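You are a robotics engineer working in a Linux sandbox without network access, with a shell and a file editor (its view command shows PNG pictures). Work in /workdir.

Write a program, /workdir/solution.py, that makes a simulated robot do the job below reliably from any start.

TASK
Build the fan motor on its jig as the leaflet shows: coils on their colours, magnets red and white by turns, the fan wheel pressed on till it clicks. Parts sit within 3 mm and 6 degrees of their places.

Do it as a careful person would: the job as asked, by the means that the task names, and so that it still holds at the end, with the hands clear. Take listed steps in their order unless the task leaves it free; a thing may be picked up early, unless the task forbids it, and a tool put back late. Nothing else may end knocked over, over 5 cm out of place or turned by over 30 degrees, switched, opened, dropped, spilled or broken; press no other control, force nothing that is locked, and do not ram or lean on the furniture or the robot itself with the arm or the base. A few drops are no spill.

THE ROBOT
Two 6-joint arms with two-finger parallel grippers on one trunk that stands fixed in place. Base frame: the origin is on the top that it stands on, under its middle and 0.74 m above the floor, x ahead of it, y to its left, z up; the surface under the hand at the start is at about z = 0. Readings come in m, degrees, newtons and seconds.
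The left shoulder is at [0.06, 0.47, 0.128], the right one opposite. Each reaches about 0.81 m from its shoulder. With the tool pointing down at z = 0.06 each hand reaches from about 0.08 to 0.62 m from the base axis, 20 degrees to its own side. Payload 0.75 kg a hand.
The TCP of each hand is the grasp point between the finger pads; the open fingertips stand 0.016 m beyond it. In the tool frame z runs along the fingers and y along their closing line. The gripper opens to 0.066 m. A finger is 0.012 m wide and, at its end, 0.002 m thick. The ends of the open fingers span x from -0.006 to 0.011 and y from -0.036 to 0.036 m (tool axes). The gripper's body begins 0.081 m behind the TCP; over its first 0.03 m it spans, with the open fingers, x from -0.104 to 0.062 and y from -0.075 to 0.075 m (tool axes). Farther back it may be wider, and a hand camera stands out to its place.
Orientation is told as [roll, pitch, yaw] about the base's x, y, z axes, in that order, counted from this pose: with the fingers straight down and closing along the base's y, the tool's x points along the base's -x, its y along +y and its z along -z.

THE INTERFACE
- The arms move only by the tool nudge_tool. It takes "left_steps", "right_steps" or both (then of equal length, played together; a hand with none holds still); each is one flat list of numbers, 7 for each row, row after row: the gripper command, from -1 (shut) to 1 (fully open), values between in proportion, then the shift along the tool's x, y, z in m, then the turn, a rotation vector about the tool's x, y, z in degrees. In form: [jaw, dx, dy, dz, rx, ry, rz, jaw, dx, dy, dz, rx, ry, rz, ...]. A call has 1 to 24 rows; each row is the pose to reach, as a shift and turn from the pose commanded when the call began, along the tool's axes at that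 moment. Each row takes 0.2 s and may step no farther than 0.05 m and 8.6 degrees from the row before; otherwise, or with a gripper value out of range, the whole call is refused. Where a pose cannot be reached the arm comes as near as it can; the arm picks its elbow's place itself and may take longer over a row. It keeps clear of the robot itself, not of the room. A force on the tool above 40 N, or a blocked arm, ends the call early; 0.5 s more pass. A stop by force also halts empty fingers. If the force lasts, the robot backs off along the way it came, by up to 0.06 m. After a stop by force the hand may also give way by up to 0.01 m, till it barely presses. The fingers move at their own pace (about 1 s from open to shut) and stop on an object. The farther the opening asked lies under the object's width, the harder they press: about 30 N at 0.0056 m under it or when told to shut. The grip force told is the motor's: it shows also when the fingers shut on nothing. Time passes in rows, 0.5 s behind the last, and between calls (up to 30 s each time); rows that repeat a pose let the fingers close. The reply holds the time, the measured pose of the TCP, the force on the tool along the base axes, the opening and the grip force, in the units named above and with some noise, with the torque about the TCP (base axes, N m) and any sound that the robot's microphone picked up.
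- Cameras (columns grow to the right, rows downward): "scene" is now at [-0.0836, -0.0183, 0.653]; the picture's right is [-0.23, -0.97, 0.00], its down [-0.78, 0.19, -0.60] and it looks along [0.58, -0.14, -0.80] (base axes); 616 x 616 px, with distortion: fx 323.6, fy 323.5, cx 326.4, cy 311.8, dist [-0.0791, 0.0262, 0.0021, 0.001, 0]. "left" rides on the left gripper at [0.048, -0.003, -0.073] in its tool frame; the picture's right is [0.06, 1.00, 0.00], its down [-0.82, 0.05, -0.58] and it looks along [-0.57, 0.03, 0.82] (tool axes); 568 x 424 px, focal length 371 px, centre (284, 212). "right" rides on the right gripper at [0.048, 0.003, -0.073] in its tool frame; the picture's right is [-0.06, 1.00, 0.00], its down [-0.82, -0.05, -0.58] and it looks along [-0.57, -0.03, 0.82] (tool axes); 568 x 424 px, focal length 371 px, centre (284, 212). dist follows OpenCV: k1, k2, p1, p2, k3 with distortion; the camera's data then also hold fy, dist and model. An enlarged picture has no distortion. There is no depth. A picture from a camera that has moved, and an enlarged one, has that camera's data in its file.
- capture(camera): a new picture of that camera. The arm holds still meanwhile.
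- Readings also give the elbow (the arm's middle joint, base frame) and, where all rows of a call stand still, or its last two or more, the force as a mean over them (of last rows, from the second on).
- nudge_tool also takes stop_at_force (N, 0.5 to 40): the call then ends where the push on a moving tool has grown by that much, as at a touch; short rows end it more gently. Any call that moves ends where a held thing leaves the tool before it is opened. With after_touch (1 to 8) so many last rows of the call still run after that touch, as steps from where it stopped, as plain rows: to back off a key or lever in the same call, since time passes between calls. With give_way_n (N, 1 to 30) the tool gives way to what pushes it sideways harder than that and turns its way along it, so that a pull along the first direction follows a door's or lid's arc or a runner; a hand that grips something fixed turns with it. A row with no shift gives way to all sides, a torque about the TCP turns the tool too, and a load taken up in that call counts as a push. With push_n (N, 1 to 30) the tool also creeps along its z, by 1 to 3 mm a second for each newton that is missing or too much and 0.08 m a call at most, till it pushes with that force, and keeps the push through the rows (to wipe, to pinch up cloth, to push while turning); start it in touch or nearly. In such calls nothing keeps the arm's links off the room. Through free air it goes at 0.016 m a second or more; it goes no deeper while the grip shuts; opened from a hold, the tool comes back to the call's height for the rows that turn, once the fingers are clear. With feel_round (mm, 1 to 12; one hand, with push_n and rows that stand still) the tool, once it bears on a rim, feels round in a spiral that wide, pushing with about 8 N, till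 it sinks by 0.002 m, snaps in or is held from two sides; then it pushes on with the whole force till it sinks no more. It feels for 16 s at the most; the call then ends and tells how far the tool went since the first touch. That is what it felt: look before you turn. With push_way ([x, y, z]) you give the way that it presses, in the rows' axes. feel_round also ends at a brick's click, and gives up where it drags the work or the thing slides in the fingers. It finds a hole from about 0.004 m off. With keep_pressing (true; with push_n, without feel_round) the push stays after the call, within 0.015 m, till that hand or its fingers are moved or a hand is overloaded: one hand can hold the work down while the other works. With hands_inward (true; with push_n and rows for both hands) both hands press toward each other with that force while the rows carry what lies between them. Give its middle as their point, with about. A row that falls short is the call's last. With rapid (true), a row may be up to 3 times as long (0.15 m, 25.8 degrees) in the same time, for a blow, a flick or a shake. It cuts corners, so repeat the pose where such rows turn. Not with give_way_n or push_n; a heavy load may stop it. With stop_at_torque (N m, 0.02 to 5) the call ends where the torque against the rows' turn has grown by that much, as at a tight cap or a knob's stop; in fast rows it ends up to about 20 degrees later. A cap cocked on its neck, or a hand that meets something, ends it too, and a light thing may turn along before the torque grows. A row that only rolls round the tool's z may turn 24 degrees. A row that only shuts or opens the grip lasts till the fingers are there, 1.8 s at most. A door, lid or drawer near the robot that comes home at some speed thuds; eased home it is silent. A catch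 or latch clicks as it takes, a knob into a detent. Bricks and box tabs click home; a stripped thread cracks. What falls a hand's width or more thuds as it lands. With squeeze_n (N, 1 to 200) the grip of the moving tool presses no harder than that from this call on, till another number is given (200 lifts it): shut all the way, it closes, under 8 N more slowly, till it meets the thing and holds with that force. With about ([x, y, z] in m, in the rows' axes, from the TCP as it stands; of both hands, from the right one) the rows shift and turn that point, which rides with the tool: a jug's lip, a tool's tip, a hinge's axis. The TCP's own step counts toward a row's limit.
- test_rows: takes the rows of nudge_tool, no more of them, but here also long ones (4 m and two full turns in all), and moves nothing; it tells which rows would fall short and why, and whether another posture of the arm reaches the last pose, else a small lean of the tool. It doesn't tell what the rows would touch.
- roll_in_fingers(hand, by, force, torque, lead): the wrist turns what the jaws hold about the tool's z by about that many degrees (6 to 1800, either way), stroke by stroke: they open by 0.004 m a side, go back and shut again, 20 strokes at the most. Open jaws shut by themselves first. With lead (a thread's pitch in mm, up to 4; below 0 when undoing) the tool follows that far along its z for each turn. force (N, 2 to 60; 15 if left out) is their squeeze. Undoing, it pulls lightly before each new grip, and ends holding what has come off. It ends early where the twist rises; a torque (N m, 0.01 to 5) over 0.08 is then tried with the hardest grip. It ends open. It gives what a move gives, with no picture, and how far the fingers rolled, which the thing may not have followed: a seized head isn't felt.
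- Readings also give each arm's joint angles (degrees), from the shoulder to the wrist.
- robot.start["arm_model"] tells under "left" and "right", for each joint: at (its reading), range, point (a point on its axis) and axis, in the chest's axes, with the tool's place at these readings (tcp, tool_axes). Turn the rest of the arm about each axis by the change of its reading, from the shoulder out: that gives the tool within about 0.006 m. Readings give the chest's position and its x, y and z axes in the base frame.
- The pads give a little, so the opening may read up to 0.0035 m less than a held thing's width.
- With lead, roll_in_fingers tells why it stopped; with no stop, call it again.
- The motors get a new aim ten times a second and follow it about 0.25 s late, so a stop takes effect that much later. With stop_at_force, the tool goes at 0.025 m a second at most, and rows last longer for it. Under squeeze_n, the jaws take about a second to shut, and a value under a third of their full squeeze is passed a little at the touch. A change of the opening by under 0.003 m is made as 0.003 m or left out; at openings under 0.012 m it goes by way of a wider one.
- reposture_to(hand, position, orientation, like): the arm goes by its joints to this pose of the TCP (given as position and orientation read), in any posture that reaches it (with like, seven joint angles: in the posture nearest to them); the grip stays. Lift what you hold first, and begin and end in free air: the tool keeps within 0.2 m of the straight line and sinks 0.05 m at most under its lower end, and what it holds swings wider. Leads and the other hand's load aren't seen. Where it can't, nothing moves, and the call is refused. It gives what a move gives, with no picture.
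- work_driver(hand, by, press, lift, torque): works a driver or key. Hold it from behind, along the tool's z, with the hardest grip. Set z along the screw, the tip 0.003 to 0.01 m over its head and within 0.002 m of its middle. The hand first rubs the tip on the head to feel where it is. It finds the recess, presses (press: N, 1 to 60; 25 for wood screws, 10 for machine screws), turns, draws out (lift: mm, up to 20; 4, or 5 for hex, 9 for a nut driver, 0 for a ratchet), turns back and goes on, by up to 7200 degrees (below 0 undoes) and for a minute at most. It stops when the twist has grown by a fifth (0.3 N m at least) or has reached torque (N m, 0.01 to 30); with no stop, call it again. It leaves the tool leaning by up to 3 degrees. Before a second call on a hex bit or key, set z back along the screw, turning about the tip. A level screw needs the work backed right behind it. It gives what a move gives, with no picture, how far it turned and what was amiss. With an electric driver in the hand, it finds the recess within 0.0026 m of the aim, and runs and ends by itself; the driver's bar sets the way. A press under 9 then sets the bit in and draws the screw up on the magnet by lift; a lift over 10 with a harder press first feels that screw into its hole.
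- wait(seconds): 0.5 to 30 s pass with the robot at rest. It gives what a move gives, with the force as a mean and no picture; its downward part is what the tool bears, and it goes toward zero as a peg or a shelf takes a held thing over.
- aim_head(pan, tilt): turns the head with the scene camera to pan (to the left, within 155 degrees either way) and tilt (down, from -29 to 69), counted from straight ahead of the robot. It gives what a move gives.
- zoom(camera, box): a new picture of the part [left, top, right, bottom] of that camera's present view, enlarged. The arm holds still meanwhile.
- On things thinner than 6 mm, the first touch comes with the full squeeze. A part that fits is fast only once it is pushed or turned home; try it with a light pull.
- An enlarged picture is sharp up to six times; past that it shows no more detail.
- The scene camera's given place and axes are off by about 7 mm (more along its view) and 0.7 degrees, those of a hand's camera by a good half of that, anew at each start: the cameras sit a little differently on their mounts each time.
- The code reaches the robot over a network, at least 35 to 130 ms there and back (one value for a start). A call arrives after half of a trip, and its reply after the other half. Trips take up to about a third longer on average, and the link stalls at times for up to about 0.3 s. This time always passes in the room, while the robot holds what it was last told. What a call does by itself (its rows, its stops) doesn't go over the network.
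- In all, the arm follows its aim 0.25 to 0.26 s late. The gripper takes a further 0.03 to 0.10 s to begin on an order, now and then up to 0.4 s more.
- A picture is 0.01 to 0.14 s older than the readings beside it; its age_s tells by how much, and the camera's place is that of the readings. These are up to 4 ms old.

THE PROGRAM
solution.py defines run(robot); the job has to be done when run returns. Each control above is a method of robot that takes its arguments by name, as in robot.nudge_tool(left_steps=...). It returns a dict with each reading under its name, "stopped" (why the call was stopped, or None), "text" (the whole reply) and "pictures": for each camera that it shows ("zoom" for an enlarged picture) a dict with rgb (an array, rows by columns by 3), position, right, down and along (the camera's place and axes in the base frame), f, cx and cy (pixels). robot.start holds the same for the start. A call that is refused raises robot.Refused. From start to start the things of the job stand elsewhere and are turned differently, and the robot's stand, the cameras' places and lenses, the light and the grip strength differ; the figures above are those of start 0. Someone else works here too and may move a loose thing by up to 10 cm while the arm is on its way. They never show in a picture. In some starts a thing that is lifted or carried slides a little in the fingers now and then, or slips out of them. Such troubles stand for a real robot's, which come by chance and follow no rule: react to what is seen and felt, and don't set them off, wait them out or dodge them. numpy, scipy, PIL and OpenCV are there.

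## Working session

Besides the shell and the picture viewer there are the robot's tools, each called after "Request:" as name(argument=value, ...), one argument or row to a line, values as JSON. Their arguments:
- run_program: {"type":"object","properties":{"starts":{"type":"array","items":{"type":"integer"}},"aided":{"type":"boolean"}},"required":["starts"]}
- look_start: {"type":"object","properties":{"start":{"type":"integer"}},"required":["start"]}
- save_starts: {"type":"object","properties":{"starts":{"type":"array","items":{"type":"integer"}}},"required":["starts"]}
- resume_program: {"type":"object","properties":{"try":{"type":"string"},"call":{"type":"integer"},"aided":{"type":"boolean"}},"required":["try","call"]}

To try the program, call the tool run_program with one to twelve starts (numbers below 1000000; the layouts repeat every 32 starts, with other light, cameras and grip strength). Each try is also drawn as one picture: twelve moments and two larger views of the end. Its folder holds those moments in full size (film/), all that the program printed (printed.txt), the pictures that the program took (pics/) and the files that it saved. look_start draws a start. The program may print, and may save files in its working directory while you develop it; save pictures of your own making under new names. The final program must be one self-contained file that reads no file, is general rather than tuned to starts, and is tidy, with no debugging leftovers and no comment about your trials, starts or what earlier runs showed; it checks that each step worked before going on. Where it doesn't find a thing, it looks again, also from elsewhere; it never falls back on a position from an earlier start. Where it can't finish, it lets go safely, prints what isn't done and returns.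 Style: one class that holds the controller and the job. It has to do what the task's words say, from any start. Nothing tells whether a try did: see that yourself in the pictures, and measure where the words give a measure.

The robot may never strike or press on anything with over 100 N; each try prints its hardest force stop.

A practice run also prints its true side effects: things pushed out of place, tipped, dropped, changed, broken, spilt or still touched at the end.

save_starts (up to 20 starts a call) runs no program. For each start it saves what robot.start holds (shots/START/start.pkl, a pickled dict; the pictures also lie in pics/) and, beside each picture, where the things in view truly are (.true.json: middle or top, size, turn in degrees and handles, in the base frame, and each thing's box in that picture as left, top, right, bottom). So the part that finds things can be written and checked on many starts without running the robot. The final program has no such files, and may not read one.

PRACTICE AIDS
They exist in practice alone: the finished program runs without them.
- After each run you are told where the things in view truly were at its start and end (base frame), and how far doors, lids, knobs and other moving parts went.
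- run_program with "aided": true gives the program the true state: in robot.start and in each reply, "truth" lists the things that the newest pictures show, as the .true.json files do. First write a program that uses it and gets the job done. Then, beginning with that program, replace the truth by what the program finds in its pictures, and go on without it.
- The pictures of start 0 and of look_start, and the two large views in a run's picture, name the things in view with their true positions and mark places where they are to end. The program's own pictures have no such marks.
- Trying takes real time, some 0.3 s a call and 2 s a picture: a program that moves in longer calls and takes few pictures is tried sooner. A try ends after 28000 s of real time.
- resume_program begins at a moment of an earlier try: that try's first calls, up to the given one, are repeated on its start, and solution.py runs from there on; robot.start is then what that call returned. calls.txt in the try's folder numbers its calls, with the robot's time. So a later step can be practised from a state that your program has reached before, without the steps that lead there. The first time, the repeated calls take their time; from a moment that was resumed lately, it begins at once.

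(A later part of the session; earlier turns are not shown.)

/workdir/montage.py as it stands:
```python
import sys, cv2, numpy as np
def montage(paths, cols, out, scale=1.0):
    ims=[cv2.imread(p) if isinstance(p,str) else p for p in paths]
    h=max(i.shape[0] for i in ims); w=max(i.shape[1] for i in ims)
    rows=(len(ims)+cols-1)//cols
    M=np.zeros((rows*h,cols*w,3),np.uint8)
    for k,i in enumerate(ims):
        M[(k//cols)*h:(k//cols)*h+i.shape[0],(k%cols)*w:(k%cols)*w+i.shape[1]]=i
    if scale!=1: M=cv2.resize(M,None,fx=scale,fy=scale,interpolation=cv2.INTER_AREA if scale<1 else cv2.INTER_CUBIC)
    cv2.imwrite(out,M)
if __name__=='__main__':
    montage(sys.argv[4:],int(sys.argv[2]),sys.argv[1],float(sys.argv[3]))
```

```bash
cd /workdir && cat src/e_look.py src/f_plan.py
```

```text
    # ------------------------------------------------------------ looking

    def look(self, arm):
        """A picture from the hand's camera, placed by the arm's calibration, the fingers masked."""
        view = view_of(self.robot.capture(camera=arm.side)["pictures"][arm.side])
        arm.q = inverse(arm.side, view.T @ inv(arm.given_mount))
        view.T = arm.mount
        for sign in (-1, 1):
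            outline = project(view, finger_points(arm.gap, sign, FINGER[:, 0])).round().astype(np.int32)
            cv2.fillConvexPoly(view.clear, cv2.convexHull(outline), 0)
        view.clear = cv2.erode(view.clear, np.ones((9, 9)))
        view.T = self.tool(arm) @ arm.mount
        return view

    def viewpoint(self, arm, tool, back):
        """A pose drawn back from a tool pose, from which the camera sees that place well."""
        T = tool @ pose((0.28 * back, 0, -back))
        return shifted(T, max(0, self.safe_height(arm) - apply(T, TIP)[2]) * UP)

    def look_at(self, arm, place, heading, lean, back):
        arm.opening = MAX_GAP
        self.travel(arm, self.viewpoint(arm, touch_pose(place, heading, lean), back))
        return self.look(arm)

    def views_of(self, arm, place, back):
        """Pictures of a place from up to three sides, each taken when it is asked for."""
        outward = place - SHOULDER[arm.side]
        far = norm(outward[:2]) > 0.55
        for turn, lean in ((0, 22), (24, 22), (-24, 22)) if far else ((0, 8), (60, 0), (-60, 0)):
            heading = bearing_of(outward) + turn
            if self.strain(arm, self.viewpoint(arm, touch_pose(place, heading, lean), back)) < np.inf:
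                yield self.look_at(arm, place, heading, lean, back)

    def calibrate_camera(self, arm):
        """Finds where the camera truly sits on the hand, from the fingers' outline."""
        sign = np.sign(SHOULDER[arm.side][1])
        for heading in (-50, -90, -20):
            self.travel(arm, pose((0.25, sign * 0.33, 0.17), tool_axes(sign * heading, -20)))
            found = NS(T=np.eye(4), covariance=spread(0.004, 0.004, 0.4, 0.4))
            for gap, span in ((0.026, 0.012), (0.06, 0.002)):
                self.open_to(arm, gap)
                view = view_of(self.robot.capture(camera=arm.side)["pictures"][arm.side])
                view.T = arm.given_mount
                found = lock(view, fingers(arm.gap), found.T, found.covariance + spread(3e-4, 3e-4, 0, 0), span)
                if found.score < 0.6:
                    break
            else:
                arm.mount = inv(found.T) @ arm.given_mount
                return
        print(f"The {arm.side} camera does not find its fingers; its given place is used.")

    def calibrate(self, arm):
        """Fits the camera to the hand, and the arm to the jig."""
        self.calibrate_camera(arm)
        jig = self.built[0]
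        for view in self.views_of(arm, apply(jig.T, 0.02 * UP), 0.12):
            arm.calibrated |= self.locate_built(arm, view, jig)
        if not arm.calibrated:
            raise RuntimeError(f"the {arm.side} camera does not find the jig")

    def around(self, arm, thing):
        """What may hide a thing from this arm's camera."""
        others = [other for other in self.built + self.loose if other is not thing and apart(other.T, thing.T) < 0.2]
        if arm.held:
            others.append(NS(model=arm.held.model, T=self.tool(arm) @ arm.in_hand))
        return others

    def locate(self, arm, view, thing, slack, span, turns=(0,)):
        """Finds a thing, and shares its offset between its own place and the arm's calibration.

        slack is the covariance of the thing's pose. This is one step of a Kalman filter.
        """
        tool, steps = self.tool(arm), np.diag(CALIBRATION_SIGMA * 1e-3)
        lever = np.transpose([difference(tool @ inv(true_pose(arm.side, arm.calibration + step, arm.q)) @ thing.T,
                                         thing.T) / step.sum() for step in steps])
        covariance = arm.covariance + np.diag(0.03 * CALIBRATION_SIGMA) ** 2
        noise = spread(2e-4, 5e-4, 1.5, 1) if thing.model.small else spread(1e-4, 2e-4, 0.15, 0.1)
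        total = lever @ covariance @ lever.T + slack + noise
        span += 2.5 * np.sqrt(np.diag(lever @ covariance @ lever.T)[:2].max())
        found = lock(view, thing.model, thing.T, total, span, self.around(arm, thing), turns)
        if found.score < 0.5 or found.count < (60 if thing.kind == "jig" else 25):
            return False
        offset = np.linalg.solve(total, difference(found.T, thing.T))
        gain = covariance @ lever.T @ inv(total)
        arm.calibration = arm.calibration + covariance @ lever.T @ offset
        arm.covariance = covariance - gain @ (total - found.covariance) @ gain.T
        thing.T = changed(thing.T, slack @ offset)
        view.T = self.tool(arm) @ arm.mount
        return True

    def locate_loose(self, arm, view, part, roughly):
        if astray(part):
            return self.locate(arm, view, part, spread(0.002, 0.002, 3, 2), 0.004)
        slack = spread(0.012, 2e-4, 0.1, 6) if roughly else spread(0.001, 2e-4, 0.1, 1)
        turns = range(-18, 19, 3) if roughly and part.model.period else (0,)
        return self.locate(arm, view, part, slack, 0.03 if roughly else 0.004, turns)

    def locate_neighbours(self, view, part):
        """Corrects the places of the small parts that stand round a part."""
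        others = [other for other in self.loose if other.model.small and other is not part and not astray(other)]
        found = recognise(view, [other.kind for other in others], part.T[:2, 3], part.model.radius + 0.05)
        for seen in distinct(found, self.built + without(self.loose, *others)):
            alike = [other for other in others if other.kind == seen.kind and apart(other.T, seen.T) < 0.12]
            if alike:
                known = min(alike, key=lambda other: apart(other.T, seen.T))
                known.T, others = seen.T, without(others, known)

    def locate_built(self, arm, view, thing):
        slack = {"jig": spread(0, 0, 0, 0), "stator board": spread(2e-4, 1e-4, 0.05, 0.2),
                 "rotor disc": spread(3e-4, 3e-4, 0.3, 6), "fan wheel": spread(3e-4, 5e-4, 0.3, 2)}[thing.kind]
        turns = range(-24, 25, 3) if thing.kind == "rotor disc" else (0,)
        if not self.locate(arm, view, thing, slack, 0.004, turns):
            return False
        for other in self.built:
            if other.model.small and other.step.base == thing.kind:
                other.T = thing.T @ other.step.seat
        return True

    def locate_held(self, arm, view):
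        """Measures how the held part lies in the fingers, in which it may have slid."""
        tool, model = self.tool(arm), arm.held.model
        if model.small:     # it lies in front of the fingers
            view = NS(**{**vars(view), "clear": np.ones_like(view.clear)})
        found = lock(view, model, tool @ arm.as_gripped, spread(0.002, 0.002, 3, 3), 0.006)
        if found.score < 0.7:
            slid = lock(view, model, tool @ arm.in_hand, spread(0.004, 0.004, 8, 4), 0.008)
            found = slid if slid.score > found.score + 0.1 else found
        if found.score > 0.45:
            arm.in_hand = inv(tool) @ found.T

    def locate_held_from_head(self, arm):
        """Measures a large held part against the jig, which it hides from the hand's camera."""
        jig, model, expected = self.built[0], arm.held.model, self.tool(arm) @ arm.in_hand
        view = self.head_view(apply(jig.T, 0.02 * UP), 0.13)
        anchor = lock(view, jig.model, jig.T, spread(0.008, 0.012, 0.5, 0.5), 0.012, self.around(arm, jig))
        view.T = jig.T @ inv(anchor.T) @ view.T
        found = lock(view, model, expected, spread(0.0012, 0.0007, 0.5, 0.5), 0.004)
        if anchor.score > 0.5 and found.count > 50:
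            arm.in_hand = inv(self.tool(arm)) @ found.T

    def confirm(self, arm, view, parts):
        """Counts those parts of one layer as built that the picture shows in their seats; returns the others."""
        base = self.in_build(parts[0].step.base)
        self.locate_built(arm, view, base if parts[0].model.small else self.built[0])
        for part in parts:
            seat, period = base.T @ part.step.seat, part.model.period
            seat = seat @ upright(0, 0, yaw=whole_turns(yaw_of(inv(seat) @ part.T), period))
            found = lock(view, part.model, seat, spread(0.002, 0.002, 3, 3), 0.004, self.around(arm, part))
            off = inv(seat) @ found.T
            if found.score > 0.62 and norm(off[:2, 3]) < 0.002 and abs(off[2, 3]) < 0.0025 and tilt_of(off) < 4:
                part.T = seat if part.model.small else found.T
                self.built, self.loose = self.built + [part], without(self.loose, part)
        return without(parts, *self.built)

    def inspect(self, parts):
        """Makes sure that a layer's parts are still in their seats, before the next layer hides them."""
        self.built, self.loose = without(self.built, *parts), self.loose + parts
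        place = apply(self.in_build(parts[0].step.base).T, 0.02 * UP)
        arm = self.nearer_arm(place)
        for view in self.views_of(arm, place, 0.08):
            parts = self.confirm(arm, view, parts)
            if not parts:
                return
        raise RuntimeError(f"a {parts[0].kind} is not in its seat")

    def hunt(self, part):
        """Looks from several sides for a part that fell or sits wrong, near where it last was."""
        place = np.r_[part.T[:2, 3], 0.02]
        arm, views = self.nearer_arm(place), []
        for view in self.views_of(arm, place, 0.08):
            if part.step and apart(part.T, self.built[0].T) < 0.08 and not self.confirm(arm, view, [part]):
                return
            views.append(view)
        part.T, part.step = track_down(views, part.model, place, self.around(arm, part)), None
        if part.T is None:
            self.loose = without(self.loose, part)

    def head_view(self, place, span):
        """An enlarged picture from the head of what lies within a span round a place."""
        whole = self.overview
        size = np.array(whole.clear.shape[::-1])
        half = span * whole.f / apply(inv(whole.T), place)[2]
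        middle = project(whole, place).clip(half, size - half)
        box = np.r_[middle - half, middle + half].tolist()
        return view_of(self.robot.zoom(camera="scene", box=box)["pictures"]["zoom"])

    def missing(self):
        """The kinds of the things whose places aren't known."""
        kinds = ["jig"] + [step.kind for step in STEPS]
        for thing in self.built + self.loose:
            kinds.remove(thing.kind)
        return kinds

    def note(self, found):
        for thing in distinct(found, self.built + self.loose):
            if thing.kind in self.missing():
                (self.built if thing.kind == "jig" else self.loose).append(thing)

    def survey(self):
        """Finds the jig and all that stands on the bench anew, from the head."""
        for arm in self.arms:
            self.park(arm)
        self.loose = [part for part in self.loose if astray(part)]
        for pan in (0, 20, -20):
            if self.missing():
                self.robot.aim_head(pan=pan, tilt=62)
                self.overview = view_of(self.robot.capture(camera="scene")["pictures"]["scene"])
                self.note([thing for x in (0.14, 0.44) for y in (-0.45, -0.15, 0.15, 0.45)
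                           for thing in recognise(self.head_view((x, y, 0), 0.23), self.missing(), (x, y), 0.2)])

    def comb(self, kind):
        """Searches with the hands' cameras for a part that the head doesn't see: on the jig, then on the bench."""
        part = NS(kind=kind, model=MODELS[kind], step=None, T=shifted(self.built[0].T, JIG_TOP * UP))
        self.loose.append(part)
        self.hunt(part)
        for row, y in enumerate(np.arange(0.6, -0.61, -0.15)):
            for x in (0.08, 0.27, 0.46)[::-1 if row % 2 else 1]:
                if any(part.kind == kind for part in self.loose):
                    return
                place = np.array([x, y, 0])
                for view in islice(self.views_of(self.nearer_arm(place), place, 0.14), 1):
                    self.note(recognise(view, self.missing(), place[:2], 0.16))

    # ------------------------------------------------------------ planning

    def obstacles(self, part):
        """The bench and everything on it but the part, as upright cylinders (x, y, radius, top)."""
        cylinders = [(*other.T[:2, 3], other.model.radius + 0.003, other.T[2, 3] + other.model.height * (1 if other.model.small else 0.6))
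                     for other in self.loose if other is not part]
        for thing in self.built + self.loose:
            if thing is not part:
                cylinders += [(*apply(thing.T, (x, y, 0))[:2], radius + 0.0005, thing.T[2, 3] + top + 0.001)
                              for x, y, radius, _, top in thing.model.solids]
        return np.array(cylinders + [(0, 0, 1, -0.002)])

    def strain(self, arm, T):
        """What a tool pose costs the arm: much near the end of its reach and its joints' limits."""
        q = joints_for(arm.side, arm.calibration, T)
        if not (36 < q[2] < 170 and -80 < q[1] < 66 and abs(q[3]) < 75 and 15 < q[4] < 118 and abs(q[5]) < 160):
            return np.inf
        return (max(0, 62 - q[2]) / 15) ** 2 + (q[3] / 45) ** 2 + (q[5] / 120) ** 2

    def crowding(self, arm, T, points, obstacles, wall):
        """What a tool pose costs in nearness to the things, the robot and the leaflet behind."""
        points = apply(T, points)
        to_things = clearance(points, obstacles)
        to_robot = clearance(points - arm.calibration[8:11], ROBOT)
        to_wall = wall - (points[:, 0] - 0.6 * points[:, 2]).max()
        return ((max(0, 0.004 - to_things) / 0.0012) ** 2 + (max(0, 0.02 - to_robot) / 0.008) ** 2
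                + (max(0, 0.01 - to_wall) / 0.01) ** 2)

    def grips(self, arm, part, T, headings, lean, opening, lifts=(0,)):
        """For each heading, the cost of holding the part at T, and the lift that makes it least."""
        points, obstacles = hand_points(part.model.width + opening), self.obstacles(part)
        wall = max(self.built[0].T[0, 3] + 0.13, T[0, 3] + part.model.radius + 0.02)
        result = np.tile([np.inf, 0], (len(headings), 1))
        for row, heading in zip(result, headings):
            tool = grip_pose(part.model, T, heading, lean)
            strain = max(self.strain(arm, tool), self.strain(arm, shifted(tool, (0.085 - tool[2, 3]) * UP)))
            if strain < np.inf:
                row[:] = min((strain + lift / 0.005 + self.crowding(arm, shifted(tool, lift * UP), points, obstacles, wall),
                              lift) for lift in lifts)
        return result.T

    def ways(self, part, start, goal, depth=0.0):
        """Arms, leans and headings that take a part from start to goal, the cheapest first."""
        headings = np.arange(-180, 180, 10)
        turn = wrapped(yaw_of(goal) - yaw_of(start)) if part.model.period else 0
        fits = (headings[:, None] - headings) % (part.model.period or 10) == 0
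        lifts = np.arange(0, max(depth - 0.005, 0.001), 0.003)
        ways = [NS(cost=np.inf)]
        for lean in (0, 8, -10, 15, -20, 21, 27, -30, 33):
            for arm in self.arms:
                pick, _ = self.grips(arm, part, start, headings, lean, PICK_ROOM)
                if pick.min() + (lean / 18) ** 2 >= ways[0].cost + 2:
                    continue
                place, lift = self.grips(arm, part, goal, headings + turn, lean, RELEASE_ROOM, lifts)
                costs = np.where(fits, pick[:, None] + place + (lean / 18) ** 2, np.inf)
                ways += [NS(cost=costs[i, j], arm=arm, part=part, lean=lean, pick=headings[i],
                            place=headings[j] + turn, lift=lift[j]) for i, j in enumerate(costs.argmin(1))]
                ways.sort(key=lambda way: way.cost)
        return ways

    def plan(self, part, goal, depth=0.0):
        """The cheapest way to the goal that the robot agrees to and that has not failed before."""
        for way in self.ways(part, part.T, goal, depth)[:40]:
            if way.cost == np.inf:
                break
            grip = grip_pose(part.model, part.T, way.pick, way.lean)
            if any(norm(difference(grip, T) * (30, 30, 30, 2, 2, 2)) < 0.5 for T in self.failed_grips):
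                continue
            margin = 0.012 * direction(bearing_of(SHOULDER[way.arm.side] - grip[:3, 3])) - 0.008 * UP
            if self.in_reach(way.arm, [self.viewpoint(way.arm, grip, 0.06), shifted(grip, margin)]):
                return way
        return NS(cost=np.inf, part=part)

    def free_spots(self, part, near):
        """Places on the bench, well apart and with room for the part, the nearest to a point first."""
        things = [(*thing.T[:2, 3], thing.model.radius, 1) for thing in self.built + self.loose if thing is not part]
        cylinders = np.vstack([things, ROBOT + (0, 0, 0.04, 1)])
        grid = np.array([(x, y, 0) for x in np.arange(0.1, 0.45, 0.01) for y in np.arange(-0.4, 0.41, 0.01)])
        room = np.array([clearance(point[None], cylinders) for point in grid]) - part.model.radius
        merit = np.minimum(room, 0.035) - 0.05 * norm(grid[:, :2] - near, axis=1) - (room < 0.003)
        spots = []
        while merit.max() > -0.5 and len(spots) < 5:
            spots.append(grid[merit.argmax(), :2])
            merit[norm(grid[:, :2] - spots[-1], axis=1) < 0.08] = -1
        return spots

    def stopover(self, part, goal, depth):
        """The cheapest place to set a part down and grip it anew on its way to the goal."""
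        options = [NS(cost=np.inf)]
        for spot in self.free_spots(part, (0.2, 0))[:3]:
            for yaw in range(0, part.model.period or 1, 60):
                T = upright(*spot, 0, yaw)
                options.append(NS(T=T, cost=self.ways(part, part.T, T)[0].cost + self.ways(part, T, goal, depth)[0].cost))
        return min(options, key=lambda option: option.cost)
```

```bash
cd /workdir && cat src/g_job.py tail.py x_drop.py
```

```text
    # ------------------------------------------------------------ handling

    def approach(self, plan):
        """Goes over the part and finds it and its neighbours with the hand's camera."""
        arm, part = plan.arm, plan.part
        arm.opening = part.model.width + PICK_ROOM
        grip = grip_pose(part.model, part.T, plan.pick, plan.lean)
        self.travel(arm, self.viewpoint(arm, grip, 0.06 if part.model.small else 0.09))
        view = self.look(arm)
        if not self.locate_loose(arm, view, part, roughly=True):
            raise RuntimeError(f"the {part.kind} is not where it was seen")
        self.locate_neighbours(view, part)

    def reach_for(self, plan, goal, depth=0.0):
        """Approaches the part, by another plan if the close look shows this one to be crowded."""
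        part = plan.part

        def crowded():
            return self.grips(plan.arm, part, part.T, [plan.pick], plan.lean, PICK_ROOM)[0, 0]

        expected = crowded()
        self.approach(plan)
        if crowded() > expected + 1.5:
            plan = self.plan(part, goal, depth)
            if plan.cost == np.inf:
                raise RuntimeError(f"no hand gets at the {part.kind}")
            self.approach(plan)
        return plan

    def pick(self, plan):
        """Grips the part after a close look and lifts it."""
        arm, part, model = plan.arm, plan.part, plan.part.model
        grip = grip_pose(model, part.T, plan.pick, plan.lean)
        self.move(arm, shifted(grip, (model.height - model.grip + 0.01) * UP))
        if not self.locate_loose(arm, self.look(arm), part, roughly=False):
            raise RuntimeError(f"the {part.kind} is no longer in its place")
        grip = grip_pose(model, part.T, plan.pick, plan.lean)
        self.failed_grips.append(grip)
        self.settle(arm, grip, 0.001, 0.0012, pace=0.01)
        self.open_to(arm, 0)
        if abs(arm.gap - model.width) > 0.005:
            raise RuntimeError(f"the fingers missed the {part.kind}")
        self.failed_grips.pop()
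        arm.held, self.loose = part, without(self.loose, part)
        in_hand = inv(self.tool(arm)) @ part.T
        arm.in_hand = arm.as_gripped = shifted(in_hand, (0, -apply(in_hand, model.grip * UP)[1], 0))
        self.rise(arm, part.T[2, 3] + model.grip + 0.03)
        self.locate_held(arm, self.look(arm))

    def lower(self, arm, seat, floor=0.0):
        """Goes down in short steps to floor above the seat, or till stopped; the height reached."""
        height, stalls = self.miss(arm, seat)[2], 0
        while height > floor + 0.0012 and stalls < 2:
            aim = max(height - 0.0045, floor - 0.001) - 0.002 * stalls
            self.move(arm, shifted(seat, aim * UP), pace=0.002, free=False)
            before, height = height, self.miss(arm, seat)[2]
            stalls = stalls + 1 if height > before - 0.001 else 0
        return height

    def release(self, arm, model):
        """Opens a little, lifts the fingers off the part and draws back to see it."""
        tool = self.tool(arm)
        self.open_to(arm, arm.gap + RELEASE_ROOM + 0.001)
        self.move(arm, shifted(tool, (model.height - model.grip + 0.012) * UP), pace=0.008)
        arm.opening = MAX_GAP
        self.move(arm, self.viewpoint(arm, tool, 0.05))

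    def give_up_hold(self, arm):
        """Counts the held part as loose again, where it is now."""
        part, arm.held = arm.held, None
        part.T = self.tool(arm) @ arm.in_hand
        self.loose.append(part)
        return part

    def set_down(self, arm, T):
        """Stands the held part on the bench at T."""
        self.travel(arm, shifted(T @ inv(arm.in_hand), 0.02 * UP))
        self.locate_held(arm, self.look(arm))
        self.settle(arm, shifted(T @ inv(arm.in_hand), 0.004 * UP), 0.002, 0.002)
        self.lower(arm, T @ inv(arm.in_hand), -0.001)
        part = self.give_up_hold(arm)
        part.T, part.step = upright(*part.T[:2, 3], 0, yaw_of(part.T)), None
        self.release(arm, part.model)

    def put(self, plan, step):
        """Lines the held part up over its seat, lowers it in and lets go."""
        arm, part, base = plan.arm, plan.part, self.in_build(step.base)
        yaw, part.step = yaw_of(part.T) + plan.place - plan.pick, step

        def goal(shift):
            seat = base.T @ step.seat
            turn = wrapped(yaw - yaw_of(seat))
            turn = whole_turns(turn, part.model.period) if part.model.period else turn
            return shifted(seat @ upright(0, 0, yaw=turn) @ inv(arm.in_hand), shift)

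        def line_up(shift):
            view = self.look(arm)
            self.locate_held(arm, view)
            if part.model.small:
                self.locate_built(arm, view, base)
            else:
                self.locate_held_from_head(arm)
            self.settle(arm, goal(shift + step.depth * UP), 0.0007, 0.0015)

        self.travel(arm, goal((step.depth + 0.02) * UP))
        line_up(0.006 * UP)
        for aside in TRIES:
            line_up(aside + 0.002 * UP)
            if self.lower(arm, goal(aside), plan.lift) < max(plan.lift + 0.002, step.snag):
                return self.release(arm, self.give_up_hold(arm).model)
            self.rise(arm, apply(goal(aside), TIP)[2] + step.depth + 0.006)
        raise RuntimeError(f"the {part.kind} does not go into its place")

    def turn_true(self, arm, disc, heading, lean):
        """Turns the rotor on its bearing back to the angle that the leaflet shows."""
        for _ in range(3):
            turn = wrapped(yaw_of(self.in_build(disc.step.base).T) - yaw_of(disc.T), disc.model.period)
            if abs(turn) < 1.5:
                return
            arm.opening = disc.model.width + 0.008
            grip = grip_pose(disc.model, shifted(disc.T, 0.005 * UP), heading, lean)
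            self.move(arm, shifted(grip, 0.015 * UP))
            self.settle(arm, grip, 0.0007, 0.0015)
            self.open_to(arm, 0)
            turned = disc.T @ upright(0, 0, yaw=turn)
            self.move(arm, turned @ inv(disc.T) @ self.tool(arm), free=False)
            disc.T = turned
            self.release(arm, disc.model)
            self.locate_built(arm, self.look(arm), disc)

    def press_home(self):
        """Presses straight down on the fan wheel's middle with shut fingers, ever harder, till it clicks."""
        wheel = self.in_build("fan wheel")
        plan = self.plan(wheel, wheel.T)
        if plan.cost == np.inf:
            raise RuntimeError(f"no hand gets at the {wheel.kind}")
        arm = plan.arm
        self.study(arm, wheel, plan.pick, plan.lean)
        touch = touch_pose(apply(wheel.T, wheel.model.height * UP), plan.pick, plan.lean)
        self.move(arm, shifted(touch, 0.02 * UP))
        self.open_to(arm, 0)
        self.settle(arm, shifted(touch, 0.003 * UP), 0.001, 0.0015)
        self.lower(arm, touch, -0.002)
        q, start = arm.q, inverse(arm.side, arm.command)
        try:
            for force in PRESS_FORCES:
                if not self.clicked:
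                    self.send(arm, [forward(arm.side, start + give(arm.side, q, -force * UP))] * 3)
            self.send(arm, [forward(arm.side, start)])
            self.move(arm, shifted(touch, 0.02 * UP))
        except RuntimeError:    # the robot's own force stop has ended the push
            self.draw_back(arm)
        if not self.clicked:
            raise RuntimeError(f"the {wheel.kind} has not clicked")

    # ------------------------------------------------------------ the job

    def steps_left(self):
        return [step for step in STEPS if all(thing.step is not step for thing in self.built)]

    def in_build(self, kind):
        return next(thing for thing in self.built if thing.kind == kind)

    def study(self, arm, thing, heading, lean):
        """Looks at the top of the build with the empty hand, which calibrates the arm there."""
        for back in (0.04, 0.08):
            view = self.look_at(arm, apply(thing.T, thing.model.height * UP), heading, lean, back)
            if self.locate_built(arm, view, thing):
                return
        raise RuntimeError(f"the {thing.kind} is not to be seen in its place")

    def choose(self, step):
        """The plan for a step; a part that no single grip suits is first set down elsewhere."""
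        goal = self.in_build(step.base).T @ step.seat
        if all(part.kind != step.kind for part in self.loose):
            self.comb(step.kind)
        parts = [part for part in self.loose if part.kind == step.kind]
        if not parts:
            raise RuntimeError(f"no {step.kind} is to be seen")
        parts = [part for part in parts if astray(part)] or parts
        plan = min((self.plan(part, goal, step.depth) for part in parts), key=lambda plan: plan.cost)
        if plan.cost > 12:
            stop = self.stopover(plan.part, goal, step.depth)
            first = self.plan(plan.part, stop.T) if stop.cost < plan.cost - 5 else NS(cost=np.inf)
            if first.cost < np.inf:
                first = self.reach_for(first, stop.T)
                self.pick(first)
                self.set_down(first.arm, upright(*stop.T[:2, 3], 0, yaw_of(first.part.T) + first.place - first.pick))
                plan = self.plan(plan.part, goal, step.depth)
        if plan.cost == np.inf:
            raise RuntimeError(f"no hand gets the {step.kind} to its place")
        return plan

    def do_step(self, step):
        base, large = self.in_build(step.base), not MODELS[step.kind].small
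        layer = [thing for thing in self.built if thing.model.small and thing.step.base == step.base]
        if large and layer:
            self.inspect(layer)
        plan = self.reach_for(self.choose(step), base.T @ step.seat, step.depth)
        arm = plan.arm
        if large:   # it will hide its seat, so the calibration that a look there gives is kept
            self.study(arm, base, plan.place, plan.lean)
            if base.kind == "rotor disc":
                self.turn_true(arm, base, plan.place, plan.lean)
            calibration = arm.calibration
            self.approach(plan)
            self.pick(plan)
            arm.calibration = calibration
        else:
            self.pick(plan)
        self.clicked = False
        self.put(plan, step)
        if self.confirm(arm, self.look(arm), [plan.part]):
            raise RuntimeError(f"the {step.kind} is not seen in its seat")

    def put_aside(self, arm):
        """Stands the held part on a free place nearby."""
        part = arm.held
        here = self.tool(arm) @ arm.in_hand
        options = []
        for spot in self.free_spots(part, here[:2, 3]):
            for turn in range(-90, 91, 15):
                T = upright(*spot, 0, yaw_of(here) + turn)
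                tool = T @ inv(arm.in_hand)
                options.append((self.strain(arm, tool) + self.crowding(
                    arm, tool, hand_points(arm.gap + RELEASE_ROOM), self.obstacles(part), np.inf), T))
        self.set_down(arm, min(options, key=lambda option: option[0])[1])

    def free_hands(self):
        """After trouble: lifts the hands clear and sets down what they hold."""
        for arm in self.arms:
            if self.lost_hold(arm):
                self.give_up_hold(arm)
            if not arm.held and arm.opening == 0:
                self.open_to(arm, arm.gap + RELEASE_ROOM)
            if not arm.parked:
                self.draw_back(arm)
            if arm.held:
                self.put_aside(arm)

    def take_stock(self):
        """Finds out where everything is."""
        for part in [part for part in self.loose if astray(part)]:
            self.hunt(part)
        self.survey()
        if not self.built:
            raise RuntimeError("the jig is not to be seen")
        for arm in self.arms:
            if not arm.calibrated:
                self.calibrate(arm)

    def undone(self):
        return [f"{step.kind} on the {step.base}" for step in self.steps_left()] or (
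            [] if self.clicked else ["fan wheel pressed home"])

    def build(self):
        """Works through the leaflet; after any trouble it takes stock anew and goes on from there."""
        in_a_row, in_all = 0, 0
        while self.undone() and in_a_row < 6 and in_all < 25:
            try:
                if in_a_row:
                    self.free_hands()
                if in_a_row or not self.built:
                    self.take_stock()
                if self.steps_left():
                    self.do_step(self.steps_left()[0])
                elif not self.clicked:
                    self.press_home()
                in_a_row = 0
            except Exception as trouble:
                print(f"Trouble: {trouble}.")
                in_a_row, in_all = in_a_row + 1, in_all + 1
        self.finish()

    def finish(self):
        """Lets go, takes the hands away and tells how it stands."""
        for _ in range(3):
            try:
                self.free_hands()
                for arm in self.arms:
                    self.park(arm)
                break
            except Exception as trouble:
                print(f"Trouble: {trouble}.")
        print(f"Not done: {', '.join(self.undone())}." if self.undone() else "The fan motor is built.")


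def run(robot):
    FanMotorBuilder(robot).build()


# ================= development only
import pickle as _pk, time as _time, traceback as _tb
_LOG=[]; _B=FanMotorBuilder; _t0=_time.time(); _N=[0]
def _f(x,k=1e3,n=1): return '['+' '.join('%.*f'%(n,v*k) for v in np.ravel(x))+']'
_TXT=open('log.txt','w',buffering=1)
def _say(*a): _print('#%d'%_N[0],*a,file=_TXT)
class _Robot:
    def __init__(s,r): s._r=r; s.start=r.start; s.Refused=r.Refused
    def __getattr__(s,name):
        def call(**k):
            r=getattr(s._r,name)(**k); _N[0]+=1
            extra=[l for l in r['text'].split('\n') if not l.startswith(('clock','left_','right_','chest','head','stops so far')) and 'joints allow' not in l] if name not in('capture','zoom') and r['text']!='every row is in reach' else []
            if extra or r.get('stopped'): _say('  TEXT',name,r.get('stopped'),extra)
            if 'truth' in r: s.truth=r['truth']
            s.last=r if 'left_force' in r else getattr(s,'last',None)
            return r
        return call
_view_of=view_of
def view_of(p):
    v=_view_of(p); v.rgb=np.asarray(p['rgb']); v.call=_N[0]; return v
_lock=lock; _JPG={}
def lock(view,model,expected,covariance,span,others=(),turns=(0,)):
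    r=_lock(view,model,expected,covariance,span,others,turns)
    name=lambda m:next((k for k,v in MODELS.items() if v is m),'fingers')
    if view.call not in _JPG: _JPG[view.call]=cv2.imencode('.jpg',view.rgb,[cv2.IMWRITE_JPEG_QUALITY,97,cv2.IMWRITE_JPEG_SAMPLING_FACTOR,cv2.IMWRITE_JPEG_SAMPLING_FACTOR_444])[1]
    _LOG.append(dict(call=view.call,kind=name(model),VT=view.T.copy(),f=view.f,centre=view.centre,clear=np.packbits(view.clear),expected=expected,cov=covariance,span=span,turns=turns,T=r.T,score=r.score,
                     others=[(name(o.model),o.T) for o in others],who=_WHO[0],model=model if name(model)=='fingers' else None))
    d=difference(r.T,expected); _say('   lock',_WHO[0],name(model),'s%.2f n%d'%(r.score,r.count),_f(d[:3]),_f(d[3:],57.3))
    return r
_WHO=['']
def _wrap(name,after=None,before=None):
    f=getattr(_B,name)
    def g(s,*a,**k):
        if before: before(s,*a,**k)
        old=_WHO[0]; _WHO[0]=name if name!='locate' else old; n=_N[0]
        try: r=f(s,*a,**k)
        finally: _WHO[0]=old
        if after: after(s,r,_N[0]-n,*a,**k)
        return r
    setattr(_B,name,g)
for _n in('locate_loose','locate_built','locate_held','locate_held_from_head','calibrate_camera'): _wrap(_n)
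_wrap('survey',lambda s,r,n,*a,**k:_say('survey missing',s.missing(),[(t.kind,_f(t.T[:2,3],n=0),int(yaw_of(t.T))) for t in s.built[:1]+s.loose]))
_wrap('settle',lambda s,r,n,arm,goal,*a,**k:_say('   settle',n,_f(s.miss(arm,goal))))
_wrap('lower',lambda s,r,n,arm,seat,floor:_say('   lower',n,'floor %.0f'%(floor*1e3),_f(s.miss(arm,seat)),'F',s.robot.last[arm.side+'_force']))
_T=[0]
_wrap('open_to',lambda s,r,n,arm,o:_say('   gap %.1f -> %.1f'%(o*1e3,arm.gap*1e3),_f(difference(inv(_T[0])@s.tool(arm),np.eye(4))[:3])),lambda s,arm,o:_T.__setitem__(0,s.tool(arm)))
_wrap('pick',before=lambda s,p:_say('PICK',p.part.kind,p.arm.side,_f(p.part.T[:3,3],n=0),'cost %.1f lean %d pick %d place %d lift %.0f t=%d'%(p.cost,p.lean,p.pick,p.place,p.lift*1e3,_time.time()-_t0)))
def _truth(s,part):
    t=[t for t in getattr(s.robot,'truth',[]) if part.kind.split()[-1] in t['name'] and norm(np.subtract(t['centre'][:2],part.T[:2,3]))<.02+.02*(not part.model.small)]
    return [(x['centre'],x.get('foot_top_z'),x.get('yaw'),x.get('tilt')) for x in t]
_wrap('confirm',lambda s,r,n,arm,view,parts:[_say('NOT SEATED' if any(p is x for x in r) else 'SEATED',p.kind,_f(p.T[:3,3]),int(yaw_of(p.T)),_truth(s,p)) for p in parts if len(parts)==1 or any(p is x for x in r)])
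_wrap('hunt',lambda s,r,n,p:_say('HUNTED',p.kind,None if p.T is None else (_f(p.T[:3,3]),int(yaw_of(p.T)),int(tilt_of(p.T)),_truth(s,p)),'t=%d'%(_time.time()-_t0)))
_wrap('comb',lambda s,r,n,k:_say('COMBED',k,n,s.missing()))
_track=track_down; _HUNTS=[]
def track_down(views,model,place,others):
    _HUNTS.append(([dict(rgb=v.rgb,T=v.T,f=v.f,centre=v.centre,clear=v.clear,call=v.call) for v in views],next(k for k,v in MODELS.items() if v is model),place,[(o.kind,o.T) for o in others]))
    _pk.dump(_HUNTS,open('hunts.pkl','wb')); return _track(views,model,place,others)
_STATES=[]; _RESUME=None
def _save(s,*a):
    for t in s.loose+s.built: t.model=None; t.step=t.step and [x is t.step for x in STEPS].index(True)+1
    _STATES.append((_N[0],len(s.built),_pk.dumps({k:v for k,v in vars(s).items() if k not in('robot','prepare','overview')}|{'overview':NS(**{k:v for k,v in vars(s.overview).items() if k in('T','f','centre')},clear=np.zeros((616,616),bool)[:,:].shape)})))
    for t in s.loose+s.built: t.model=MODELS[t.kind]; t.step=t.step and STEPS[t.step-1]
_wrap('do_step',before=_save)
_wrap('press_home',lambda s,r,n:_say('PRESSED',s.clicked,n,_truth(s,s.built[-1])),_save)
_wrap('turn_true',lambda s,r,n,arm,t,*a:_say('TURNED',n,'%.1f'%yaw_of(t.T),_truth(s,t)))
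_wrap('set_down',before=lambda s,arm,T:_say('SETDOWN',arm.held.kind,_f(T[:2,3],n=0)))
_wrap('free_hands',before=lambda s:_say('FREE_HANDS',[(a.side,a.held and a.held.kind,round(a.gap*1e3,1)) for a in s.arms]))
_print=print
def print(*a,**k):
    if not str(a[0]).startswith('Trouble'): _print(*a,**k)
    if 'file' not in k: _say('PRINT',*a)
    import sys
    if sys.exc_info()[0] and sys.exc_info()[0] is not RuntimeError: _say(_tb.format_exc())
def run(robot):
    if _RESUME:
        b=_B.__new__(_B); b.robot=_Robot(robot); vars(b).update(_pk.loads(_RESUME[2])); _N[0]=_RESUME[0]
        for t in b.loose+b.built: t.model=MODELS[t.kind]; t.step=t.step and STEPS[t.step-1]
        b.overview.clear=np.zeros(b.overview.clear)
    else: b=_B(_Robot(robot))
    try: b.build()
    except SystemExit: pass
    except Exception: print(_tb.format_exc()[-400:]); _say(_tb.format_exc())
    finally:
        _pk.dump((_LOG,_JPG),open('log.pkl','wb')); _pk.dump(_STATES,open('states.pkl','wb'))
        for a in b.arms: _say(a.side,'cal',_f(a.calibration[:8],1),_f(a.calibration[8:14]),'bias',_f(a.bias,1,2))
        _TXT.flush(); T=open('log.txt').read(); print('t=%d'%(_time.time()-_t0),'built',len(b.built),'clicked',b.clicked,'notseated',T.count('NOT SEATED'),'setdown',T.count('SETDOWN'))
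# dev only: lets go of the part at a random moment of the carry
_rng=np.random.default_rng(int(_time.time()*1e3)%2**32); _P=0.25; _ARM=[None]; _DROPS=[]
_put=_B.put
def _put2(s,plan,step):
    _ARM[0]=plan.arm if _rng.random()<(_P if plan.part.model.small else 2*_P) else None
    try: return _put(s,plan,step)
    finally: _ARM[0]=None
_B.put=_put2
_send=_B.send
def _send2(s,arm,commands,**o):
    if _ARM[0] is arm and arm.held and 5<=len(commands)<=23 and apart(commands[-1],s.built[0].T)<.07:
        _ARM[0]=None; k=int(_rng.integers(1,len(commands))); part=arm.held
        cs=commands[:k+1]; rows=np.reshape(s.rows(arm,cs)[arm.side+'_steps'],(-1,7)); rows[-2:,0]=2*(part.model.width+.01)/MAX_GAP-1
        s.take_readings(s.robot.nudge_tool(**{arm.side+'_steps':rows.ravel().tolist()})); arm.command=cs[-1]; arm.parked=False
        _say('DROPPED',part.kind,k,len(commands),_f((s.tool(arm)@arm.in_hand)[:3,3]-s.built[0].T[:3,3],n=0))
        return _send(s,arm,[arm.command])
    return _send(s,arm,commands,**o)
_B.send=_send2
_hunt=_B.hunt
def _hunt2(s,part):
    _hunt(s,part)
    _say('  TRUTH',[(t['centre'],t.get('tilt')) for t in getattr(s.robot,'truth',[]) if part.kind.split()[-1] in t['name'] and part.kind.split()[0] in t['name']])
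_B.hunt=_hunt2
_comb=_B.comb
def _comb2(s,kind):
    _say('WOULD COMB',kind); raise SystemExit
_B.comb=_comb2
```

```bash
cd /workdir && cat tmp/ed.py tmp/hu.py dev.py rep.py; ls runs | tail -30; python3 tmp/hu.py 028_start101:0:0 028_start101:0:1 028_start101:0:2 028_start97:0:0; grep -l "left the tool\|slipped" runs/*/log.txt runs/*/printed.txt 2>/dev/null
```

```text
def sub(path,old,new,count=1):
    p='/workdir/src/'+path; s=open(p).read(); assert s.count(old)>=1,(path,old); assert count!=1 or s.count(old)==1,('many',old); open(p,'w').write(s.replace(old,new))
def between(path,a,b,new):
    p='/workdir/src/'+path; s=open(p).read(); i=s.index(a); j=s.index(b,i+1) if b else len(s); open(p,'w').write(s[:i]+new+s[j:])
exec(open('/workdir/dev.py').read())
ims=[]
for a in sys.argv[1:]:
    run,i,j=a.split(':'); H=pickle.load(open(glob.glob(f'runs/{run}*')[0]+'/hunts.pkl','rb'))[int(i)]
    im=np.ascontiguousarray(H[0][int(j)]['rgb'][...,::-1]); cv2.putText(im,a[-10:]+' '+H[1],(5,415),0,.7,(255,255,255),2); ims.append(im)
montage(ims,3,'tmp/m.png',.7)
import glob,json,pickle,sys,time,os
open('/workdir/tmp/all.py','w').write(''.join(open(_f).read() for _f in sorted(glob.glob('/workdir/src/[a-y]_*.py')))); exec(compile(open('/workdir/tmp/all.py').read(),'/workdir/tmp/all.py','exec'))
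from montage import montage
np.set_printoptions(suppress=True,linewidth=200,precision=2,floatmode='fixed',sign=' ')
def loadpic(path):
    d=json.load(open(path[:-4]+'.json')); d['rgb']=cv2.imread(path)[...,::-1].copy(); return d
def mkview(p):
    v=view_of(p); v.rgb=np.asarray(p['rgb']); return v
def darkblind(v):
    m=(v.image.max(2)<30)&(v.image.max(2)-v.image.min(2)<8)
    m=cv2.morphologyEx(m.astype(np.uint8),cv2.MORPH_OPEN,np.ones((25,25),np.uint8)); v.clear[cv2.dilate(m,np.ones((13,13),np.uint8))>0]=0; return v
def draw(v,model,T,others=(),scale=1,img=None):
    im=np.ascontiguousarray(cv2.resize(v.rgb[...,::-1],None,fx=scale,fy=scale,interpolation=cv2.INTER_CUBIC)) if img is None else img
    E=exposed(v,model,T,others)
    if len(E): E=E[in_picture(v,apply(T,E[:,PLACE]))]
    if len(E)==0: return im
    f,n,w=find_edges(v,E,T,2); uv=project(v,apply(T,E[:,PLACE])); r=((f-uv)*n).sum(1)
    for p,ri,wi in zip(uv,r,w): cv2.circle(im,tuple(int(x) for x in np.round(((p+.5)*scale-.5)*4)),3,(0,255,0) if abs(ri)<1 and wi>.3 else (255,0,255),-1,cv2.LINE_AA,2)
    return im
def ortho(v,T,z,half,cell):
    s=np.arange(-half,half,cell)+cell/2; P=np.dstack(np.broadcast_arrays(-s[:,None],-s[None,:],z))
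    return np.ascontiguousarray(cv2.remap(v.rgb,project(v,apply(T,P)).astype(np.float32),None,cv2.INTER_CUBIC)[...,::-1])
def refine(model,obs,fixed=(),rounds=3,reach=3,sig=2.0):
    """obs: list of NS(view,T,expected,cov,others). Per edge group: inward and z offset (mm)."""
    from scipy.optimize import least_squares
    from scipy.sparse import lil_matrix
    E0=np.c_[model.edges,np.zeros(len(model.edges))]
    key=np.round(np.c_[E0[:,2]*1e3,E0[:,CUE],E0[:,WEIGHT],E0[:,SIDE],np.abs(E0[:,TANGENT][:,0])==1,np.abs(E0[:,TANGENT][:,1])==1],2)
    keys,g=np.unique(key,axis=0,return_inverse=True); E0[:,14]=g.ravel(); G=len(keys); x=np.zeros((G,2))
    def moved(E,x):
        E=E.copy(); k=E[:,14].astype(int); E[:,PLACE]+=1e-3*(-x[k,:1]*E[:,INWARD]+x[k,1:]*UP); return E
    for rd in range(rounds):
        m=NS(**{**vars(model),'edges':moved(E0,x)}); H=np.zeros((2*G,2*G)); b=np.zeros(2*G); st=np.zeros((G,3))
        for o in obs:
            r=fit(o.view,m,o.T,o.expected,o.cov,o.others,(reach+2,reach)); o.T=r.T; o.score=r.score
            E=exposed(o.view,m,o.T,o.others); E=E[in_picture(o.view,apply(o.T,E[:,PLACE]))]
            f,n,w=find_edges(o.view,E,o.T,reach); P=apply(o.T,E[:,PLACE]); miss=((f-project(o.view,P))*n).sum(1); q=apply(inv(o.view.T),P)
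            S=(np.c_[n,-(n*q[:,:2]).sum(1)/q[:,2]]*o.view.f/q[:,2:])@o.view.T[:3,:3].T; Jp=np.c_[S,np.cross(P-o.T[:3,3],S)]
            k=E[:,14].astype(int); Jx=np.zeros((len(E),2*G)); i=np.arange(len(E))
            Jx[i,2*k]=-(S*(E[:,INWARD]@o.T[:3,:3].T)).sum(1)*1e-3; Jx[i,2*k+1]=S@o.T[:3,2]*1e-3
            ww=w/(1+(miss/(1.0 if rd<rounds-1 else .5))**2); A=Jp.T@(Jp*ww[:,None])+inv(o.cov); B=Jx.T@(Jp*ww[:,None])
            H+=Jx.T@(Jx*ww[:,None])-B@np.linalg.solve(A,B.T); b+=Jx.T@(ww*miss)-B@np.linalg.solve(A,Jp.T@(ww*miss)-inv(o.cov)@difference(o.T,o.expected))
            np.add.at(st,k,np.c_[np.ones(len(E)),w*(abs(miss)<1),w])
        pr=np.ones((G,2))/sig**2
        for k,j in fixed: pr[k,j]=1e9
        H+=np.diag(pr.ravel()); x+=np.linalg.solve(H,b-(pr*x).ravel()).reshape(G,2)
    sd=np.sqrt(np.diag(inv(H))).reshape(G,2)
    for k in range(G): print(k,keys[k],'out,dz',x[k],'sd',sd[k],'n %d match %.2f strength %.2f'%(st[k,0],st[k,1]/max(1,st[k,0]),st[k,2]/max(1,st[k,0])))
    return NS(**{**vars(model),'edges':moved(E0,x)})
def loadlog(run):
    d=glob.glob(f'/workdir/runs/{run}*')[0]; L,J=pickle.load(open(d+'/log.pkl','rb')); out=[]
    for e in L:
        rgb=cv2.imdecode(J[e['call']],1); v=NS(rgb=rgb,image=None,T=e['VT'],f=e['f'],centre=e['centre'],clear=np.unpackbits(e['clear'])[:rgb.shape[0]*rgb.shape[1]].reshape(rgb.shape[:2]))
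        out.append(NS(**{**e,'view':v,'model':e['model'] or MODELS[e['kind']],'others':[NS(model=MODELS[k],T=T) for k,T in e['others']]}))
    return out
def ready(e):
    if e.view.image is None: e.view.image=cv2.GaussianBlur(e.view.rgb.astype(np.float32),(0,0),.7)
    return e
def show(L,calls,cols=3,scale=.75,out='/workdir/tmp/m.png'):
    ims=[]
    for c in calls:
        im=None
        for e in L:
            if e.call==c: im=draw(ready(e).view,e.model,e.T,e.others,img=im); v=e.view
        if im is None: continue
        cv2.drawContours(im,cv2.findContours(v.clear,cv2.RETR_LIST,cv2.CHAIN_APPROX_SIMPLE)[0],-1,(255,200,0),1)
        cv2.putText(im,str(c),(5,415),0,.7,(255,255,255),2); ims.append(im)
    if os.path.exists(out): os.remove(out)
    montage(ims,cols,out,scale)
import sys,glob,re
# rep.py RUN: the unusual lines of each log
for d in sorted(glob.glob(f'/workdir/runs/{sys.argv[1]}*')):
    print('==',d.split('/')[-1])
    try: L=open(d+'/log.txt').read().split('\n')
    except Exception: continue
    lowers=0
    for i,l in enumerate(L):
        m=re.search(r'lock (\w*) (.*) s([\d.]+) n(\d+) \[(.*?)\] \[(.*?)\]',l); show=False
        if 'PICK' in l: lowers=0; show=float(re.search(r'cost ([\d.]+)',l)[1])>10
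        if ' lower ' in l: lowers+=1; show=lowers>1 and 'floor -2' not in l
        if any(k in l for k in('PRINT','NOT SEATED','SETDOWN','FREE_HANDS','PRESSED','TURNED','Traceback','HUNTED','COMBED','DROPPED','TRUTH','WOULD','Error')): show=True
        if 'PRINT t=' in l or 'motor is built' in l: show=False
        if 'TEXT' in l and 'test_rows' not in l and "['heard: snap']" not in l: show=True
        if 'survey missing' in l and 'missing []' not in l: show=True
        if m and m[1]=='locate_held' and (float(m[3])<.5 or max(abs(float(x)) for x in m[5].split())>2.5 or max(abs(float(x)) for x in m[6].split())>5): show=True
        if m and m[1]=='locate_loose' and float(m[3])<.6: show=True
        if ' settle ' in l and int(l.split()[2])>=10: show=True
        if show: print(l[:int(sys.argv[2]) if len(sys.argv)>2 else 150])
025_start36
025_start7
025_start8
025_start9
026_start33
026_start35
026_start36
026_start37
026_start38
026_start39
027_start64
027_start65
027_start66
027_start67
027_start68
027_start69
027_start70
027_start71
027_start72
027_start73
027_start74
027_start75
028_start100
028_start101
028_start102
028_start105
028_start96
028_start97
028_start98
028_start99
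runs/024_start5/log.txt
runs/025_start35/log.txt
runs/026_start33/log.txt
runs/028_start100/log.txt
runs/028_start101/log.txt
runs/028_start102/log.txt
runs/028_start105/log.txt
runs/028_start96/log.txt
runs/028_start97/log.txt
runs/028_start98/log.txt
runs/028_start99/log.txt
runs/024_start5/printed.txt
runs/025_start35/printed.txt
runs/026_start33/printed.txt
```

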